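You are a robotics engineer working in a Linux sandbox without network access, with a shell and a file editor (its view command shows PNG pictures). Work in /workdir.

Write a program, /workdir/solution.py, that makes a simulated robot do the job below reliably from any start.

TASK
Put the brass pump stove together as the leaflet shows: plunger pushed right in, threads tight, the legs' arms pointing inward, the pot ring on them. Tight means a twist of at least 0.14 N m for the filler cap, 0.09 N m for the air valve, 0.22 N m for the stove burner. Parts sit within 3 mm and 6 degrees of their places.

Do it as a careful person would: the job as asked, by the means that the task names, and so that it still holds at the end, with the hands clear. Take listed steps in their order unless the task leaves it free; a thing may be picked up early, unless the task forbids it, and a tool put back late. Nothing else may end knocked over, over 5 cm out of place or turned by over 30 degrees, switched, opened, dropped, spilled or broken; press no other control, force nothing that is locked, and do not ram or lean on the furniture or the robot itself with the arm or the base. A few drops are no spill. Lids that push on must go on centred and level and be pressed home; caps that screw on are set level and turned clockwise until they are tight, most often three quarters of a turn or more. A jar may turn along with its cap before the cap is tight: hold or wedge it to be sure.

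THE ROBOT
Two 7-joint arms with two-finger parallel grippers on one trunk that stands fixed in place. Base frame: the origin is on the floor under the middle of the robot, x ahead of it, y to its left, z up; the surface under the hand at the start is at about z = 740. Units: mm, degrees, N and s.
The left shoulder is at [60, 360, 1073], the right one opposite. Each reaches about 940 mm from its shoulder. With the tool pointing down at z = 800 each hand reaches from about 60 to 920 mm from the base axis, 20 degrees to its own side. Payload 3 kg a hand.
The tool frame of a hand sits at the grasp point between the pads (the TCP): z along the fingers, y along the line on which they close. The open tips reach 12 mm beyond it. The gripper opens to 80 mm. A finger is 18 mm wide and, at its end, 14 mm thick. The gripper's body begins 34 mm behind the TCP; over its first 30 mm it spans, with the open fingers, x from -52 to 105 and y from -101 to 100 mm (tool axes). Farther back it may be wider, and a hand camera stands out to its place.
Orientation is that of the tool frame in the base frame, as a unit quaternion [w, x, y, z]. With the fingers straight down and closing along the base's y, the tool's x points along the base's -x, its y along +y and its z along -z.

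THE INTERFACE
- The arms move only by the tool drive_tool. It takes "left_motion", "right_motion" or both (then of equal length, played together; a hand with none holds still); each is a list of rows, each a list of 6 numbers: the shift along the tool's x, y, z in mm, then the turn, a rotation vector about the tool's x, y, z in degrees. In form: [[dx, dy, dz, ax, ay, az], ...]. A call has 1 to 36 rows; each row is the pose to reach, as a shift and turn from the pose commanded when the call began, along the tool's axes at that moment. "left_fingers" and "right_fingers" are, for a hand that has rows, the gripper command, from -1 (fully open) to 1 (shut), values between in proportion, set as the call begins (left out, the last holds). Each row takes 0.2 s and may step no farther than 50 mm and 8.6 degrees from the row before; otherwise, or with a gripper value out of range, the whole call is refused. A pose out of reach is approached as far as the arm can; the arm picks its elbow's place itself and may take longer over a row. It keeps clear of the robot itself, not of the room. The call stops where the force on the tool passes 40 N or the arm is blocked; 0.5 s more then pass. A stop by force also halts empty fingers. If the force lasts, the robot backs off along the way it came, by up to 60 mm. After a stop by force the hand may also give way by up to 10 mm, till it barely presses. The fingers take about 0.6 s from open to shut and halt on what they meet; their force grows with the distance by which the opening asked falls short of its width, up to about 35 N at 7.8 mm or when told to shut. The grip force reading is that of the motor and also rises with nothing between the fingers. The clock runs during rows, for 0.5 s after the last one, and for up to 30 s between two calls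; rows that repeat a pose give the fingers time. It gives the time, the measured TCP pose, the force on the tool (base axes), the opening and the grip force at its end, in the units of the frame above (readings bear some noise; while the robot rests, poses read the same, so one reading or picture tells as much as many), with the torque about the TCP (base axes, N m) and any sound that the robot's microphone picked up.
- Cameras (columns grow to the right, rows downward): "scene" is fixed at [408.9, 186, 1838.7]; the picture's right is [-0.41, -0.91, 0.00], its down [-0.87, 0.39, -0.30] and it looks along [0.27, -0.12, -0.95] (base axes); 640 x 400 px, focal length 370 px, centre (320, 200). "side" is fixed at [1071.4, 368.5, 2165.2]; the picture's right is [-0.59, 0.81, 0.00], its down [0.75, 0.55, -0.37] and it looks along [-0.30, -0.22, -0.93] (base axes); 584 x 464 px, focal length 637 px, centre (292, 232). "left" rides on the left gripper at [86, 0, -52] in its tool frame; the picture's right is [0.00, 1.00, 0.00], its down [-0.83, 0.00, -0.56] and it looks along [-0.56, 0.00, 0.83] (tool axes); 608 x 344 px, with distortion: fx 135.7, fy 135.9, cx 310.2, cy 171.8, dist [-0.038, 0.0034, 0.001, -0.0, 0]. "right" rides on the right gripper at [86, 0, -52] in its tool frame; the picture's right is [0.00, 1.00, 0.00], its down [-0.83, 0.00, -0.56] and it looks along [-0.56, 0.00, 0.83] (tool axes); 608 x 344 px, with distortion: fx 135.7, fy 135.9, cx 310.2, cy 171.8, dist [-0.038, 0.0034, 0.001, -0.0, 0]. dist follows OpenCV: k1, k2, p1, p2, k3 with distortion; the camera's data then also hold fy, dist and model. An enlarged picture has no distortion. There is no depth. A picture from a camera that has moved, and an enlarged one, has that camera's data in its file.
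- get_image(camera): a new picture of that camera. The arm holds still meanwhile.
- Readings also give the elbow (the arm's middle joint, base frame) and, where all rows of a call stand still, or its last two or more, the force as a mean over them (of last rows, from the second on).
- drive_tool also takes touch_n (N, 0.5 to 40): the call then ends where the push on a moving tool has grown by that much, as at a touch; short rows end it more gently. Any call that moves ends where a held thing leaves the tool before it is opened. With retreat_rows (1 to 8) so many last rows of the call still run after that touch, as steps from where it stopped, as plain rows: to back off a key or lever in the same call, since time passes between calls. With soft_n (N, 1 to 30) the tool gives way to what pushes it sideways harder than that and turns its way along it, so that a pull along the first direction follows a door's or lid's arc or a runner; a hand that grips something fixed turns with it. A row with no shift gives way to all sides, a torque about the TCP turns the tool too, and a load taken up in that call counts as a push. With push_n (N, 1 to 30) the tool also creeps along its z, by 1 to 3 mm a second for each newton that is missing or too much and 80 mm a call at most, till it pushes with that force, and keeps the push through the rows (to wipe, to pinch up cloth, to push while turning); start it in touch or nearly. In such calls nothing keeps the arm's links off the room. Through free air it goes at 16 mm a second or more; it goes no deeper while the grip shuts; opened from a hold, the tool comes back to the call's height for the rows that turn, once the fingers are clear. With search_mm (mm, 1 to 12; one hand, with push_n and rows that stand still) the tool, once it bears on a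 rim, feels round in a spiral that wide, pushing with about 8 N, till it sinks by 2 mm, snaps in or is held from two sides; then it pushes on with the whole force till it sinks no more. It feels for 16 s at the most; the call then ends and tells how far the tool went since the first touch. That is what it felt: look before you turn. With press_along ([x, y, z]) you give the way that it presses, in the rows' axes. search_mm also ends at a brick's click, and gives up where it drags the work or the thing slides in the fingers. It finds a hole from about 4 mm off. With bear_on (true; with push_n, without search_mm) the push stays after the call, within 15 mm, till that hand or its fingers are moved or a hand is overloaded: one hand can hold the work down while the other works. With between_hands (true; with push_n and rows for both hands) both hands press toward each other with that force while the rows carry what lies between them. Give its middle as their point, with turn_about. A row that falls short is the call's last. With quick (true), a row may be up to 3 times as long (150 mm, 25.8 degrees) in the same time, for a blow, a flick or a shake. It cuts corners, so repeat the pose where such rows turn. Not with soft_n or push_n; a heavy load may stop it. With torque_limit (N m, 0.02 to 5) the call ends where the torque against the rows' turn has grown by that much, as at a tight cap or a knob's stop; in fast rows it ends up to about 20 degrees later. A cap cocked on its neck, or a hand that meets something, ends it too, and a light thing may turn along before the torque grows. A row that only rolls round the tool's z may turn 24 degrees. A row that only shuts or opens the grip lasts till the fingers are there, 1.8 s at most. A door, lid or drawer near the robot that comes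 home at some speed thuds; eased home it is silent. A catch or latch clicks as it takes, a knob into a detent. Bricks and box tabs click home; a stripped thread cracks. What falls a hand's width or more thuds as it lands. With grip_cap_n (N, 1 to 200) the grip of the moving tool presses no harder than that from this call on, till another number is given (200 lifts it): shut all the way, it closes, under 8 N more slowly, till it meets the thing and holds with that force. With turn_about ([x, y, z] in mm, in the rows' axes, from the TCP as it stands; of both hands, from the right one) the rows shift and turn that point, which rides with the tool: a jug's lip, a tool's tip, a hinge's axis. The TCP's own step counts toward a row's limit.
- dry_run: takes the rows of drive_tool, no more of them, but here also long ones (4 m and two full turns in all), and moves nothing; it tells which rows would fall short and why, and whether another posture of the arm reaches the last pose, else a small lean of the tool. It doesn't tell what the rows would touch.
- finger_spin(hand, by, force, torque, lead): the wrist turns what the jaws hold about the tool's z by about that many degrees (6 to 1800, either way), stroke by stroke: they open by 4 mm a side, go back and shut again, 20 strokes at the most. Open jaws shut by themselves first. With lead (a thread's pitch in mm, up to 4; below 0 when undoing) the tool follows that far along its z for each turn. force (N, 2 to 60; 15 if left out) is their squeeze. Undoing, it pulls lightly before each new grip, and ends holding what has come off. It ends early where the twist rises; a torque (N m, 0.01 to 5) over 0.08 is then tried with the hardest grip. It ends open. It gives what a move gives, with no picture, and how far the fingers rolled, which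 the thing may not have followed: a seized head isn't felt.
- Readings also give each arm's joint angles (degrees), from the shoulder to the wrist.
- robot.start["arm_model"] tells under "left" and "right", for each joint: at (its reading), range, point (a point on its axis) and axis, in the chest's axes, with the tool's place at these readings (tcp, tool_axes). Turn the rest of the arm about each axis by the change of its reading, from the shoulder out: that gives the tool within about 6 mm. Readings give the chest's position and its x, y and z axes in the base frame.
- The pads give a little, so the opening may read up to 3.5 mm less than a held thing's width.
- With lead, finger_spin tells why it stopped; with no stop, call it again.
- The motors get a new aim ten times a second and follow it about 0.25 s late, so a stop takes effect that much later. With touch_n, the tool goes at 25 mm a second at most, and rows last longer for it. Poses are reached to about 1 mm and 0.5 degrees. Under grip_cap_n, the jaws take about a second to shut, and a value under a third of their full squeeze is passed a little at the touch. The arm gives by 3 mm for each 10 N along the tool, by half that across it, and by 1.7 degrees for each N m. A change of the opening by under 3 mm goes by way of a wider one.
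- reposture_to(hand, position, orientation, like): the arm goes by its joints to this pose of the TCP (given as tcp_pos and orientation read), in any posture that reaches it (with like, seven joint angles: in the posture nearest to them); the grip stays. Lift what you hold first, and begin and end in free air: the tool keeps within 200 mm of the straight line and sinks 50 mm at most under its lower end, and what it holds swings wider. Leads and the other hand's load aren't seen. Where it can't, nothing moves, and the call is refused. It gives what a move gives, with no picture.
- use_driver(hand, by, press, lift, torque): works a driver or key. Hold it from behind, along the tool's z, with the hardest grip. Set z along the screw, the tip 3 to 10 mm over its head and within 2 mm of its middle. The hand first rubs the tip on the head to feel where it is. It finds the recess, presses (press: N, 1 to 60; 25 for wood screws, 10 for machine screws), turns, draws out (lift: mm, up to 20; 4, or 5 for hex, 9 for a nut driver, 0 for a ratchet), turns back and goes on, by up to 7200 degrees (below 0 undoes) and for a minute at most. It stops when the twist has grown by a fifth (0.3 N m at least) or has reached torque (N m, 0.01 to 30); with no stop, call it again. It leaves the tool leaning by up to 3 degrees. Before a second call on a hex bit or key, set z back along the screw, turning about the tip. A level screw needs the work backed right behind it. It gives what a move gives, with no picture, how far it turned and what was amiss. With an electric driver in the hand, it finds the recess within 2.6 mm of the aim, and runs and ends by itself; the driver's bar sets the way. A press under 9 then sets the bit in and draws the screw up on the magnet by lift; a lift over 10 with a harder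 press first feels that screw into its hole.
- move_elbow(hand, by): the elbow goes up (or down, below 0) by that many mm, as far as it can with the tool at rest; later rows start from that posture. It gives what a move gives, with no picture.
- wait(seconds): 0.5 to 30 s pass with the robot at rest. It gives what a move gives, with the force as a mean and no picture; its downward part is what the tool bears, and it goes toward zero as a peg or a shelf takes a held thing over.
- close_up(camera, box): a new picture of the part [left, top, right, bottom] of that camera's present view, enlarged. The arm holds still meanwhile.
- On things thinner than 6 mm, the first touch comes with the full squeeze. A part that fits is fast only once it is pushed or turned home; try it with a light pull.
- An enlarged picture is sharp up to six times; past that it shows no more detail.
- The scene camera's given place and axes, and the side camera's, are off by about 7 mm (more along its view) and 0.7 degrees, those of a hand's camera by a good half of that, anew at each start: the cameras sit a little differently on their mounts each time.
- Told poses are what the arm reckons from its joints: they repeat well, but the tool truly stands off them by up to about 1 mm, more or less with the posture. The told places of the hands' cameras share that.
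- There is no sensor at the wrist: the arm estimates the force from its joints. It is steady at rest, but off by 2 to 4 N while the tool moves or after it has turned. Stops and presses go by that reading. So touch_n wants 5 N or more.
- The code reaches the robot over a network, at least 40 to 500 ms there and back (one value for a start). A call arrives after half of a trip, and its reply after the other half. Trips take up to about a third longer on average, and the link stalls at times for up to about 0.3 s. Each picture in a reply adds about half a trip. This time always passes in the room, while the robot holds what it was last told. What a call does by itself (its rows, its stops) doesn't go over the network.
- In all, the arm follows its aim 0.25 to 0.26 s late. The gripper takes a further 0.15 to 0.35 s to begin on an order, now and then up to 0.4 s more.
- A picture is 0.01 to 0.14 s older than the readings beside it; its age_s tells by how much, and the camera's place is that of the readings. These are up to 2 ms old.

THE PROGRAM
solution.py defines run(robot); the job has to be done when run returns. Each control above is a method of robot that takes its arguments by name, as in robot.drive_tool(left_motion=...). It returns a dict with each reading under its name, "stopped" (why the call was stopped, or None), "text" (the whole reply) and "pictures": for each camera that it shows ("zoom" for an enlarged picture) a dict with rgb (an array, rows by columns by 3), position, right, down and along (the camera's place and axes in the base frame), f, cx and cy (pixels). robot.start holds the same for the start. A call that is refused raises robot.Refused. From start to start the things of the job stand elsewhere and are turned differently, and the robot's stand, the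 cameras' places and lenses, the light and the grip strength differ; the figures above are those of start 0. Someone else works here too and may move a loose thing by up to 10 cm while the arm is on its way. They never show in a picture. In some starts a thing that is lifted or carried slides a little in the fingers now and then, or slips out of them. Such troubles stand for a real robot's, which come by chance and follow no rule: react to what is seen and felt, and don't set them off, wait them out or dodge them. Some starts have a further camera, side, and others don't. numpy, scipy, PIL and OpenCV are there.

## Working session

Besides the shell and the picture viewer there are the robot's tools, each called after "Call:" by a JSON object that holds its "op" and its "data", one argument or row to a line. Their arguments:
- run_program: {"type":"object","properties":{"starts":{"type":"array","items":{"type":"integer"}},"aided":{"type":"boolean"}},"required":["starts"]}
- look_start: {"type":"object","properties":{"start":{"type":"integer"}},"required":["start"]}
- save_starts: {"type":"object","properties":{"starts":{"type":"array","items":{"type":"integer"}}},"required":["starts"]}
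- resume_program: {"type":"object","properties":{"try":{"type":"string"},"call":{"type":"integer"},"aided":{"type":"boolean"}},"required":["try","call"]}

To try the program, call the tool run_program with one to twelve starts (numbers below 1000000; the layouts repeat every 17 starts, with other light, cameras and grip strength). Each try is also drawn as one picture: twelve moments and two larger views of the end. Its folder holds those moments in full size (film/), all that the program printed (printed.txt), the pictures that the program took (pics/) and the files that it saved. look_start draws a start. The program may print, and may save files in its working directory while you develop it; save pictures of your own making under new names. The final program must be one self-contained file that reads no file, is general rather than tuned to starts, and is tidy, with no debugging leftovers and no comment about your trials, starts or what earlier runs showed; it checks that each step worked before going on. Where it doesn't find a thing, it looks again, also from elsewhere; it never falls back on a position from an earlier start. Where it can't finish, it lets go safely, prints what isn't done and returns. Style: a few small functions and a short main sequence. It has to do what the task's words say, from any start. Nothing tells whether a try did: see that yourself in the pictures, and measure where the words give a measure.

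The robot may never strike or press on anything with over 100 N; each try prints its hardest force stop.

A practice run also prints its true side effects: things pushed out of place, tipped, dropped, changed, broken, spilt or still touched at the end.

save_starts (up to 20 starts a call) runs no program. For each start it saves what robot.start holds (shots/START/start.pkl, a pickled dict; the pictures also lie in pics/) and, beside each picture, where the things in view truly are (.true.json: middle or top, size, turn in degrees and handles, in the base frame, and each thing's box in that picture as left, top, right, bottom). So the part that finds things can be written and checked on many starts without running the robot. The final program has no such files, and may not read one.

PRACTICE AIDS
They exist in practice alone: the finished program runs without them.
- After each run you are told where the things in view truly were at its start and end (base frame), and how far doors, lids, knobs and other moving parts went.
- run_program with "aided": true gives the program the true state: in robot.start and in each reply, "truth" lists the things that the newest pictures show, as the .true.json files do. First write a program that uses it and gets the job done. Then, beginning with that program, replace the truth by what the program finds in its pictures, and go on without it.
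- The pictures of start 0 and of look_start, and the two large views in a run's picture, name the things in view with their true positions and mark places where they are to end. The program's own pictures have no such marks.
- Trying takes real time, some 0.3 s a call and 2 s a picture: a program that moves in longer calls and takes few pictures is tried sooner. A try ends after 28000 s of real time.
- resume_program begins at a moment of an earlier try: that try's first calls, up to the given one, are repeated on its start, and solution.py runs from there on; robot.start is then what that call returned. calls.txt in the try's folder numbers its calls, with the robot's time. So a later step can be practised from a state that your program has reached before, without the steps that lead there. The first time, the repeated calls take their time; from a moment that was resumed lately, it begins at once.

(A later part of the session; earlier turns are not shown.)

```bash
cd /workdir; cat src/c_parts.py src/g_find.py
```

```text
# ---------------------------------------------------------------- the stove and its boards

ANY_SIDE, ANY_PITCH, FLIP = range(0, 360, 15), range(-84, 85, 6), turn(x=180)
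SIDEWAYS, STEEP = np.arange(60, 121, 6), range(-36, 37, 12)
SOCKETS, NECK = [turn(z=a) @ shift(90) for a in (60, 180, 300)], turn(z=-120) @ shift(56.1)
DISC = {"tilts": (0, 180), "leanings": (28, 75, 152, 105)}
HOLDERS, BOARD = [shift(108, y) for y in (20, -40, -100)], box(-134.4, 134.4, -119.4, 119.4, 0, 12)


@dataclass
class Grip:
    """Where the pads may sit on a thing, from which sides of its axis and how much pitched against it.

    The hand may come in askew by the `skews`, which the thing takes up by turning as the fingers shut.
    It stays `back` mm short, to pinch with its tips what lies flat, and `aside` mm off centre where room is scarce.
    """
    at: np.ndarray
    width: float
    sides: tuple = ANY_SIDE
    pitches: tuple = ANY_PITCH
    cost: float = 0
    skews: tuple = (0,)
    back: float = 0
    aside: float = 0


def round_grips(width, from_above, from_below):
    return [Grip(shift(z=from_above), width), Grip(shift(z=from_below) @ FLIP, width, pitches=range(-24, 85, 6)),
            Grip(shift(z=from_above), width, pitches=range(-33, -14, 3), cost=6, aside=5)]


@dataclass
class Thread:
    """Its turns and lead, the twist that is tight, the opening that clears the part, and how far it has got."""
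    turns: float
    lead: float
    tight: float
    opening: float
    to_go: float = 0
    felt_tight: bool = False


@dataclass(eq=False)
class Thing:
    """It looks the same again after `period` degrees, lies still at the `tilts` and may lean at the `leanings`.

    Its `seat` is in the tank's frame. It meets the stove `entry` mm before it gets there, and has `play` mm there.
    The `misses` are the tool's poses at which taking it has failed.
    """
    name: str
    shape: Shape
    grips: list = ()
    seat: np.ndarray = None
    entry: float = 0
    spins: tuple = ANY_SIDE
    thread: Thread = None
    colour: str = None
    play: float = 2.5
    period: float = 0
    tilts: tuple = (0,)
    leanings: tuple = ()
    pose: np.ndarray = None
    riders: tuple = ()
    misses: tuple = ()
    in_doubt: bool = True

    @property
    def middle(self):
        return apply(self.pose, self.shape.middle)

    @property
    def points(self):
        return apply(self.pose, self.shape.shell)

    def move_to(self, pose):
        """Notes a new pose, for the thing and for all that rides on it."""
        for rider in self.riders:
            rider.pose = pose @ inv(self.pose) @ rider.pose
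        self.pose = pose


TANK = Thing("tank", Shape(
    Solid([(0, 9.6), (78.4, 9.6), (80.5, 10.5), (81.4, 12.6), (81.4, 52.9), (79.6, 55.6), (62, 69.4), (30, 79), (0, 82)],
          polygon(96)),
    Solid([(0, 75), (8.55, 75), (8.55, 100), (3.5, 100), (3.5, 116), (0, 116)], SLIM), rod(9.6, 60, 88, SLIM, NECK),
    Solid([(0, 70), (11.9, 70), (11.9, 108), (10, 108), (8, 106), (8, 75), (0, 75)], SLIM, shift(z=35) @ turn(y=90)),
    *(Solid([(0, 0), (6.8, 0), (6.8, 58), (5.5, 58), (3.6, 56.6), (3.6, 24), (0, 24)], SQUARE, at) for at in SOCKETS),
    spacing=3),
    [Grip(shift(99, 0, 37), 23.8, (0, 180), STEEP), *(Grip(at @ shift(3, 0, 50), 13.6, (0, 180), STEEP) for at in SOCKETS)],
    colour="brass", period=360)
CAP = Thing("filler cap", Shape(
    Solid([(0, 9), (10, 9), (10, 1.6), (11.6, 0), (15, 0), (15, 13), (6.75, 13), (6.75, 22), (4.55, 22), (2.85, 20.3),
           (2.85, 13), (0, 13)])),
    round_grips(30, 10, 6.5), NECK @ shift(z=79.5), 8.5, thread=Thread(3, 1.5, 0.14, 40), colour="brass",
    tilts=(0, 180), leanings=(28, 134, 90))
VALVE = Thing("air valve", Shape(
    Solid([(0, 0), (2.5, 0), (2.5, 8.2), (6, 8.2), (6, 11.5), (0, 11.5)], SLIM),
    rod(1, -1.65, 1.65, [(4.7, -8.5), (13.6, -1.9), (13.6, 7.5), (-13.6, 7.5), (-13.6, -1.9), (-4.7, -8.5)],
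        shift(z=20) @ turn(x=90)), spacing=1),
    [Grip(shift(z=21.5), 3.6, (0, 180)), Grip(shift(z=24), 3.6, (0, 180), cost=1, skews=range(-32, 33, 8)),
     Grip(shift(z=22.5), 27.2, (90, 270), cost=4),
     Grip(shift(z=22.5), 27.2, (90, 270), (*SIDEWAYS, *-SIDEWAYS), back=3),
     *(Grip(shift(z=13.7) @ turn(x=face), 27.5, (0, 180), STEEP, cost=22, back=2) for face in (104, -104))],
    NECK @ shift(z=93.3), 8.2, thread=Thread(3, 1, 0.09, 36), colour="steel", period=180, tilts=(0, 104), leanings=(70,))
PLUNGER = Thing("pump plunger", Shape(
    Solid([(0, 0), (5.5, 0), (7.4, 2.5), (7.4, 9.8), (2.6, 9.8), (2.6, 58), (5, 58), (7.4, 60.5), (7.4, 70), (10.8, 70),
           (10.8, 88), (8.5, 91), (0, 91)], SLIM)),
    [Grip(shift(z=82.5), 21.6, pitches=(90, -90), back=5.6),
     Grip(shift(z=82.5), 21.6, pitches=(66, 78, 102, 114, -66, -78, -102, -114), cost=9),
     *(Grip(shift(z=z), width, pitches=(90, -90), cost=22, back=back) for z, width, back in ((8, 14.8, 0), (46, 5.2, 1)))],
    shift(38, 0, 35) @ turn(y=90), 70, tilts=(88,))
DISH = Thing("spirit dish", Shape(Solid([(4.3, 0), (21, 0), (24, 2.8), (24, 11.9), (21.4, 11.9), (21.4, 2), (4.3, 2)])),
             round_grips(48, 10.3, 3), shift(z=100), 16, colour="brass", **DISC)
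BURNER = Thing("burner", Shape(
    Solid([(0, 13), (3.6, 13), (3.6, 1.6), (5.2, 0), (9.8, 0), (9.8, 14.4), (7.3, 14.4), (7.3, 23.4), (0, 23.4)], SLIM),
    Solid([(0, 43), (23.7, 43), (23.7, 46), (19.9, 46), (19.9, 58.2), (17.5, 60.5), (12, 60.5), (12, 66.3), (10.3, 67.8),
           (0, 67.8)])),
    [Grip(shift(z=55.4), 39.8, pitches=(0,)), Grip(shift(z=44.5), 47.4, cost=1), Grip(shift(z=6) @ FLIP, 19),
     *(Grip(shift(z=34) @ turn(x=face), 67.8, (0, 180), cost=20, back=3) for face in (90, -90))],
    shift(z=103), 13, thread=Thread(4, 1.25, 0.22, 58), tilts=(0, 180), leanings=(73, 100, 45, 135))
RING = Thing("flame ring", Shape(Solid([(21.1, 0), (24.9, 0), (27.3, 7.5), (27.3, 17.9), (24.3, 17.9)])),
             round_grips(54.6, 13, 9), shift(z=149), 14.5, colour="black", **DISC)
SPREADER = Thing("flame spreader", Shape(
    Solid([(0, 8), (12.3, 8), (12.3, 1.5), (13.8, 0), (16, 0), (16, 13.8), (9, 16.2), (0, 17)])),
    round_grips(32, 13.4, 6.5), shift(z=163.5), 7.3, colour="steel", **DISC)
LEG = Shape(Solid([(0, 0), (2, 0), (3.4, 2), (3.4, 169), (2, 173), (0, 173)], SQUARE), box(-50, 0, -3.4, 3.4, 157, 164),
            spacing=2)
LEG_GRIPS = [Grip(shift(z=158), 6.8, (0, 180)), Grip(shift(z=135), 6.8, (90, 270), range(-54, 55, 6), 3),
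             *(Grip(shift(z=z), 6.8, range(0, 360, 90), pitches, cost, back=3) for z, pitches, cost in (
                 (100, -SIDEWAYS, 0), (65, -SIDEWAYS, 2), (25, -SIDEWAYS, 4), (25, SIDEWAYS, 6), (90, SIDEWAYS, 20))),
             *(Grip(shift(-32, 0, 160.5) @ turn(x=face), 7, (0, 180), STEEP, 35, back=3) for face in (90, -90))]
LEGS = [Thing(f"leg {k + 1}", LEG, LEG_GRIPS, at @ shift(z=24), 34, (0,), colour="black", play=7, period=360,
              tilts=(90, -90)) for k, at in enumerate(SOCKETS)]
POT_RING = Thing("pot ring", Shape(
    Solid([(63.1, 0), (76.9, 0), (76.9, 9), (63.1, 9)], polygon(96)),
    *(box(64, 77, -2.5, 2.5, 8.7, 12.8, turn(z=a)) for a in range(0, 360, 60)), spacing=3),
    [Grip(turn(z=a) @ shift(70, 0, 5), 14.2, (90, 270), (0, -15, 15, -30, 30)) for a in range(0, 360, 20) if a % 60],
    shift(z=188), 9, range(0, 360, 60), colour="steel", period=60, leanings=(8,))
BURNER_BOARD = Thing("burner board", Shape(
    BOARD, *(rod(10, 11, 42, SQUARE, at) for at in HOLDERS), box(-110, -78, -44, -38, 11, 22),
    box(-110, -78, 31, 37, 11, 25.6), *(box(x, x + 4.6, -44, -38, 11, 27.8) for x in (-110, -82.6)),
    *(box(x, x + 4.6, 31, 37, 25, 30.6) for x in (-106.4, -86.2)), spacing=3),
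    [Grip(shift(-94, y, 23.4), 6, (0, 180), (0,)) for y in (-41, 34)], period=360)
GRATE_BOARD = Thing("grate board", Shape(
    BOARD, box(-21, 111, 31, 39, 11, 22), box(-21, 111, -39, -31, 11, 22),
    Solid([(3.2, 11), (9, 11), (9, 24), (3.2, 24)], SLIM, shift(-92)), spacing=3), period=360)

PARTS = [CAP, VALVE, PLUNGER, DISH, BURNER, RING, SPREADER, *LEGS, POT_RING]
SMALL_PARTS = [RING, DISH, BURNER, SPREADER, CAP, VALVE]
BOARDS = [BURNER_BOARD, GRATE_BOARD]
THINGS = [*BOARDS, TANK, *PARTS]


# ---------------------------------------------------------------- finding things

TABLE, CELL = 740.0, 4
CELLS = grid(np.arange(480, 1240, CELL), np.arange(-900, 1000, CELL), [TABLE])[:, :, 0]


def known(*without):
    return [thing for thing in THINGS if thing.pose is not None and thing not in without]


def as_screens(things):
    return [(thing.shape, thing.pose) for thing in things]


def screens_near(thing, pose):
    """The things that may hide some of a thing at that pose."""
    return as_screens(other for other in known(thing, *BOARDS) if distance(other.middle, apply(pose, thing.shape.middle))
                      < 2 * other.shape.radius + thing.shape.radius + 30)


def floor_under(points):
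    """The height of the table or the board under each point."""
    heights = np.full(len(points), TABLE)
    for board in known(TANK, *PARTS):
        heights[BOARD.contains(apply(inv(board.pose), points) * [1, 1, 0] + UP)] = TABLE + 12
    return heights


def fallen(thing):
    """The pose of a thing, let straight down onto what lies under it."""
    return shift(z=(floor_under(thing.points) - thing.points[:, 2]).max()) @ thing.pose


class Room:
    """The arms, the table's top, told by its colour, the walls at its ends and the clutter at its back."""

    def __init__(self, arms, shots):
        self.arms, self.bare, self.board_home = arms, np.zeros(CELLS.shape[:2], bool), None
        for shot in shots:
            green, framed = cv2.blur(shot.tints(CELLS)[0], (3, 3)), shot.frames(shot.project(CELLS))
            self.bare |= ndimage.binary_opening(framed & (green > np.percentile(green[framed], 90) - 0.12), iterations=2)
        self.top = ndimage.binary_fill_holes(ndimage.binary_closing(self.bare, np.ones((3, 3)), iterations=12))
        self.walls = np.percentile(CELLS[self.top][:, 1], [0.5, 99.5]) + [-12, 12]
        feet = thin(CELLS[self.top & ~np.roll(self.top, -1, 0) & (CELLS[..., 0] > 930)], 10)
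        self.clutter = (feet[:, None] + np.outer(range(0, 280, 10), [0.33, 0, 1])).reshape(-1, 3)
        self.inward = ndimage.distance_transform_edt(self.top) * CELL

    def from_edge(self, points):
        """How far the points lie inside the table's free top."""
        return ndimage.map_coordinates(self.inward, ((points - CELLS[0, 0]) / CELL).T[:2], order=1)


def peaks(score, size):
    """The cells where a score is above zero and higher than all round, the highest first."""
    high = (score == ndimage.maximum_filter(score, size)) & (score > 0)
    return CELLS[high][np.argsort(-score[high])]


def mark(mask, pixels, radius):
    for pixel in pixels[np.abs(pixels).max(1) < 2000].astype(int).tolist():
        cv2.circle(mask, pixel, round(radius), 1, -1)


def unexplained(shot):
    """A copy of the shot that lacks the thin edges along the outlines of the known things."""
    rest, explained = copy(shot), np.zeros(shot.size[::-1], np.uint8)
    for thing in known():
        mark(explained, shot.trace(thing.shape, thing.pose)[1], 3.5)
    rest.crests, rest.fields = shot.crests * (explained == 0)[..., None], {}
    return rest


def busy_spots(shots, room):
    """Places beside the known things where the shots agree on edges of all directions."""
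    points, total, count = CELLS + 16 * UP, 0, 0
    for shot in shots:
        hidden = np.zeros(shot.size[::-1], np.uint8)
        for shape, pose in shot.screens + as_screens(known(*BOARDS)):
            skin = apply(pose, shape.skin)
            mark(hidden, shot.project(skin), 3.5 * shot.scale(skin.mean(0)))
        strength = np.linalg.norm(shot.crests, axis=2) * (hidden == 0)
        busy = (cv2.GaussianBlur(strength ** 4, (0, 0), shot.focal / 36) - np.linalg.norm(
            cv2.GaussianBlur(shot.crests * strength[..., None] ** 3, (0, 0), shot.focal / 36), axis=2))
        pixels = shot.project(points)
        seen = shot.frames(pixels, 12) * (1 - sample(hidden, pixels))
        total, count = total + seen * np.sqrt(sample(busy, pixels).clip(0)), count + seen
    score = total / (count + 0.7) * room.top * (points[..., 0] < 1020)
    return [spot for spot in peaks(score - 0.08, 9) if room.from_edge([spot + [40, 0, 0]]) > 0]


def nearest_shots(shots, point, count):
    framing = [shot for shot in shots if shot.frames(shot.project(point), 20)]
    return sorted(framing, key=lambda shot: distance(shot.eye, point))[:count]


def outline_spots(thing, shots):
    """The two places on the whole table where the outline of a large, round thing fits best."""
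    fits = []
    for x, y in product((640, 750, 860), range(-480, 481, 120)):
        tile = shift(x, y, TABLE + 12 * (thing is POT_RING))
        rough = sweep(thing.shape, tile, nearest_shots(shots, tile[:3, 3], 4), 65, 5).pose
        fits.append(refine(thing.shape, rough, nearest_shots(shots, rough[:3, 3], 4), FREE, (7, 4, 2)))
    return [fit.pose[:3, 3] for fit in sorted(fits, key=lambda fit: -fit.share * min(fit.length, 600))[:2]]


def resting_poses(thing, spot, tilt, spin=0):
    """The ways in which a thing may lie at a spot with that tilt."""
    span = 360 if tilt % 180 else thing.period
    lying = turn(x=tilt) @ turn(z=spin) @ shift(*-thing.shape.middle)
    lowest = apply(lying, thing.shape.skin)[:, 2].min()
    yaws = np.linspace(0, span, int(span / thing.shape.stride) + 1, endpoint=False)
    floors = set(floor_under(spot + 25 * np.c_[SQUARE, np.zeros(4)])) | ({TABLE + 22} if thing is POT_RING else set())
    return [shift(*spot[:2], floor - lowest) @ turn(z=yaw) @ lying for yaw, floor in product(yaws, floors)]


def plausible(thing, pose, shots):
    """Whether a thing at that pose is above the table, not where another is, and of the right colour."""
    middle, points = apply(pose, thing.shape.middle), apply(pose, thing.shape.skin)
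    taken = any(distance(middle[:2], other.middle[:2]) < 0.6 * min(thing.shape.radius, other.shape.radius)
                for other in known(thing, *TANK.riders) if other in SMALL_PARTS)
    sunk = sum(other.shape.holds(apply(inv(other.pose), points + 2 * UP)).mean() for other in known(thing, *thing.riders))
    if points[:, 2].min() < TABLE - 5 or thing in SMALL_PARTS and (taken or sunk > 0.2):
        return False
    _, yellow, light = np.median([shot.tints(points[None]) for shot in shots], axis=(0, 2, 3))
    return {"brass": yellow > 0.55, "steel": yellow < 0.9, "black": light < -0.55}.get(thing.colour, True)


def best_fits(thing, poses, shots, reach, step, count=3):
    """Fits of the thing that start from the most promising shifts of the poses."""
    def around(pose, most):
        return nearest_shots(shots, apply(pose, thing.shape.middle), most)

    fits, rough = [], [sweep(thing.shape, pose, around(pose, 3), reach, step) for pose in poses]
    for start in sorted(rough, key=lambda fit: -fit.share)[:count]:
        near, screens = around(start.pose, 5), screens_near(thing, start.pose)
        fit = refine(thing.shape, start.pose, near, FREE, np.geomspace(1.5 * step, 0.45, 8), screens)
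        if fit.length > 2 * thing.shape.radius and plausible(thing, fit.pose, near):
            fits.append(fit)
    return fits


def respun_fits(thing, fits, shots):
    """The fits, and the best of them spun about the thing's axis or turned end for end where that fits well."""
    if not (fits and thing.period and thing in PARTS):
        return fits
    shape, pose = thing.shape, max(fits, key=lambda fit: fit.merit).pose
    rough = [sweep(shape, pose @ about(shape.middle, end) @ turn(z=spin), shots, shape.radius / 2, 1.5, axes=pose[None, :3, 2])
             for end, spin in product((EYE, FLIP), np.arange(0, thing.period, shape.stride / 4))]
    return fits + best_fits(thing, [fit.pose for fit in sorted(rough, key=lambda fit: -fit.merit)[:6]], shots, 0, 1.5, 6)


def tumbled_fits(thing, spot, shots, reach):
    """Fits of a thing that lies anyhow near a spot: one shot tells how it is turned, the others how high it is."""
    shape, views, poses, starts = thing.shape, nearest_shots(shots, spot, 4), [], []
    step = 2 + shape.radius / 30
    for tilt, spin in product(np.arange(1, 180, 0.8 * shape.stride), range(0, thing.period or 1, 180)):
        lying = turn(x=tilt) @ turn(z=spin) @ shift(*-shape.middle)
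        place = shift(*spot[:2], max(spot[2], TABLE + 6 - apply(lying, shape.shell)[:, 2].min()))
        yaws = np.linspace(0, 360, int(450 * np.sin(np.radians(tilt)) / shape.stride) + 1, endpoint=False)
        poses += [place @ turn(z=yaw) @ lying for yaw in yaws]
    for view in views[:2]:
        rough = [sweep(shape, pose, [view], reach, step) for pose in poses]
        for fit in sorted(rough, key=lambda fit: -fit.promise)[:12 + len(poses) // 20]:
            ray = unit(view.eye - apply(fit.pose, [shape.middle]))
            starts.append(sweep(shape, fit.pose, views, 45 * (len(views) > 1), step, axes=ray).pose)
    return respun_fits(thing, best_fits(thing, starts, shots, 2 * step, step, 24), views)


def candidates(room, thing, shots, hints):
    """Where wide shots seem to show the thing, the likeliest first. It may also lie high up, at one of the hints."""
    shots = [unexplained(shot) for shot in shots]
    busy, fits = busy_spots(shots, room), []
    if thing in (TANK, POT_RING, *BOARDS):
        spots, reach, step = outline_spots(thing, shots), 20, 4
    else:
        spots, reach, step = busy[:12], thing.shape.radius + 6, max(2.2, thing.shape.radius / 20)
    for tilt in thing.tilts + thing.leanings:
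        if all(fit.share < 0.48 for fit in fits):
            fits += best_fits(thing, [p for spot in spots for p in resting_poses(thing, spot, tilt)], shots, reach, step)
    for spot in busy[:4] + hints if thing in PARTS else ():
        if all(fit.share < 0.48 for fit in fits):
            fits += tumbled_fits(thing, spot, shots, thing.shape.radius + 6)
    return sorted(fits, key=lambda fit: -fit.promise)


def settled(thing, pose):
    """The pose set level on what lies under it, if it is nearly so."""
    axis = pose[:3, 2] * np.sign(pose[2, 2])
    level = about(apply(pose, thing.shape.middle), turn(*unit(cross(axis, UP)) * angle(axis, UP))) @ pose
    points = apply(level, thing.shape.skin)
    drop = min(points[:, 2].min() - np.unique(floor_under(points)) if thing not in BOARDS else [level[2, 3] - TABLE], key=abs)
    nearly = np.radians(angle(axis, UP)) < 0.02 + 1.6 / thing.shape.radius and abs(drop) < 3
    return shift(z=-drop) @ level if nearly else pose


def find_boards(room, shots):
    """The boards are the two broadest things on the table, and are told apart by which way round they fit better."""
    def fit_at(board, spot):
        fits = best_fits(board, resting_poses(board, spot, 0), shots, 32, 4)
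        return max(fits, key=lambda fit: fit.share, default=Fit(None, 0, 0))

    spots = peaks(ndimage.gaussian_filter(ndimage.distance_transform_edt(room.top & ~room.bare), 5), 50)[:2]
    ways = [list(map(fit_at, BOARDS, order)) for order in (spots, spots[::-1])]
    for board, fit in zip(BOARDS, max(ways, key=lambda fits: sum(fit.share for fit in fits))):
        board.pose, board.in_doubt = (settled(board, fit.pose), False) if fit.share > 0.25 else (None, True)
```

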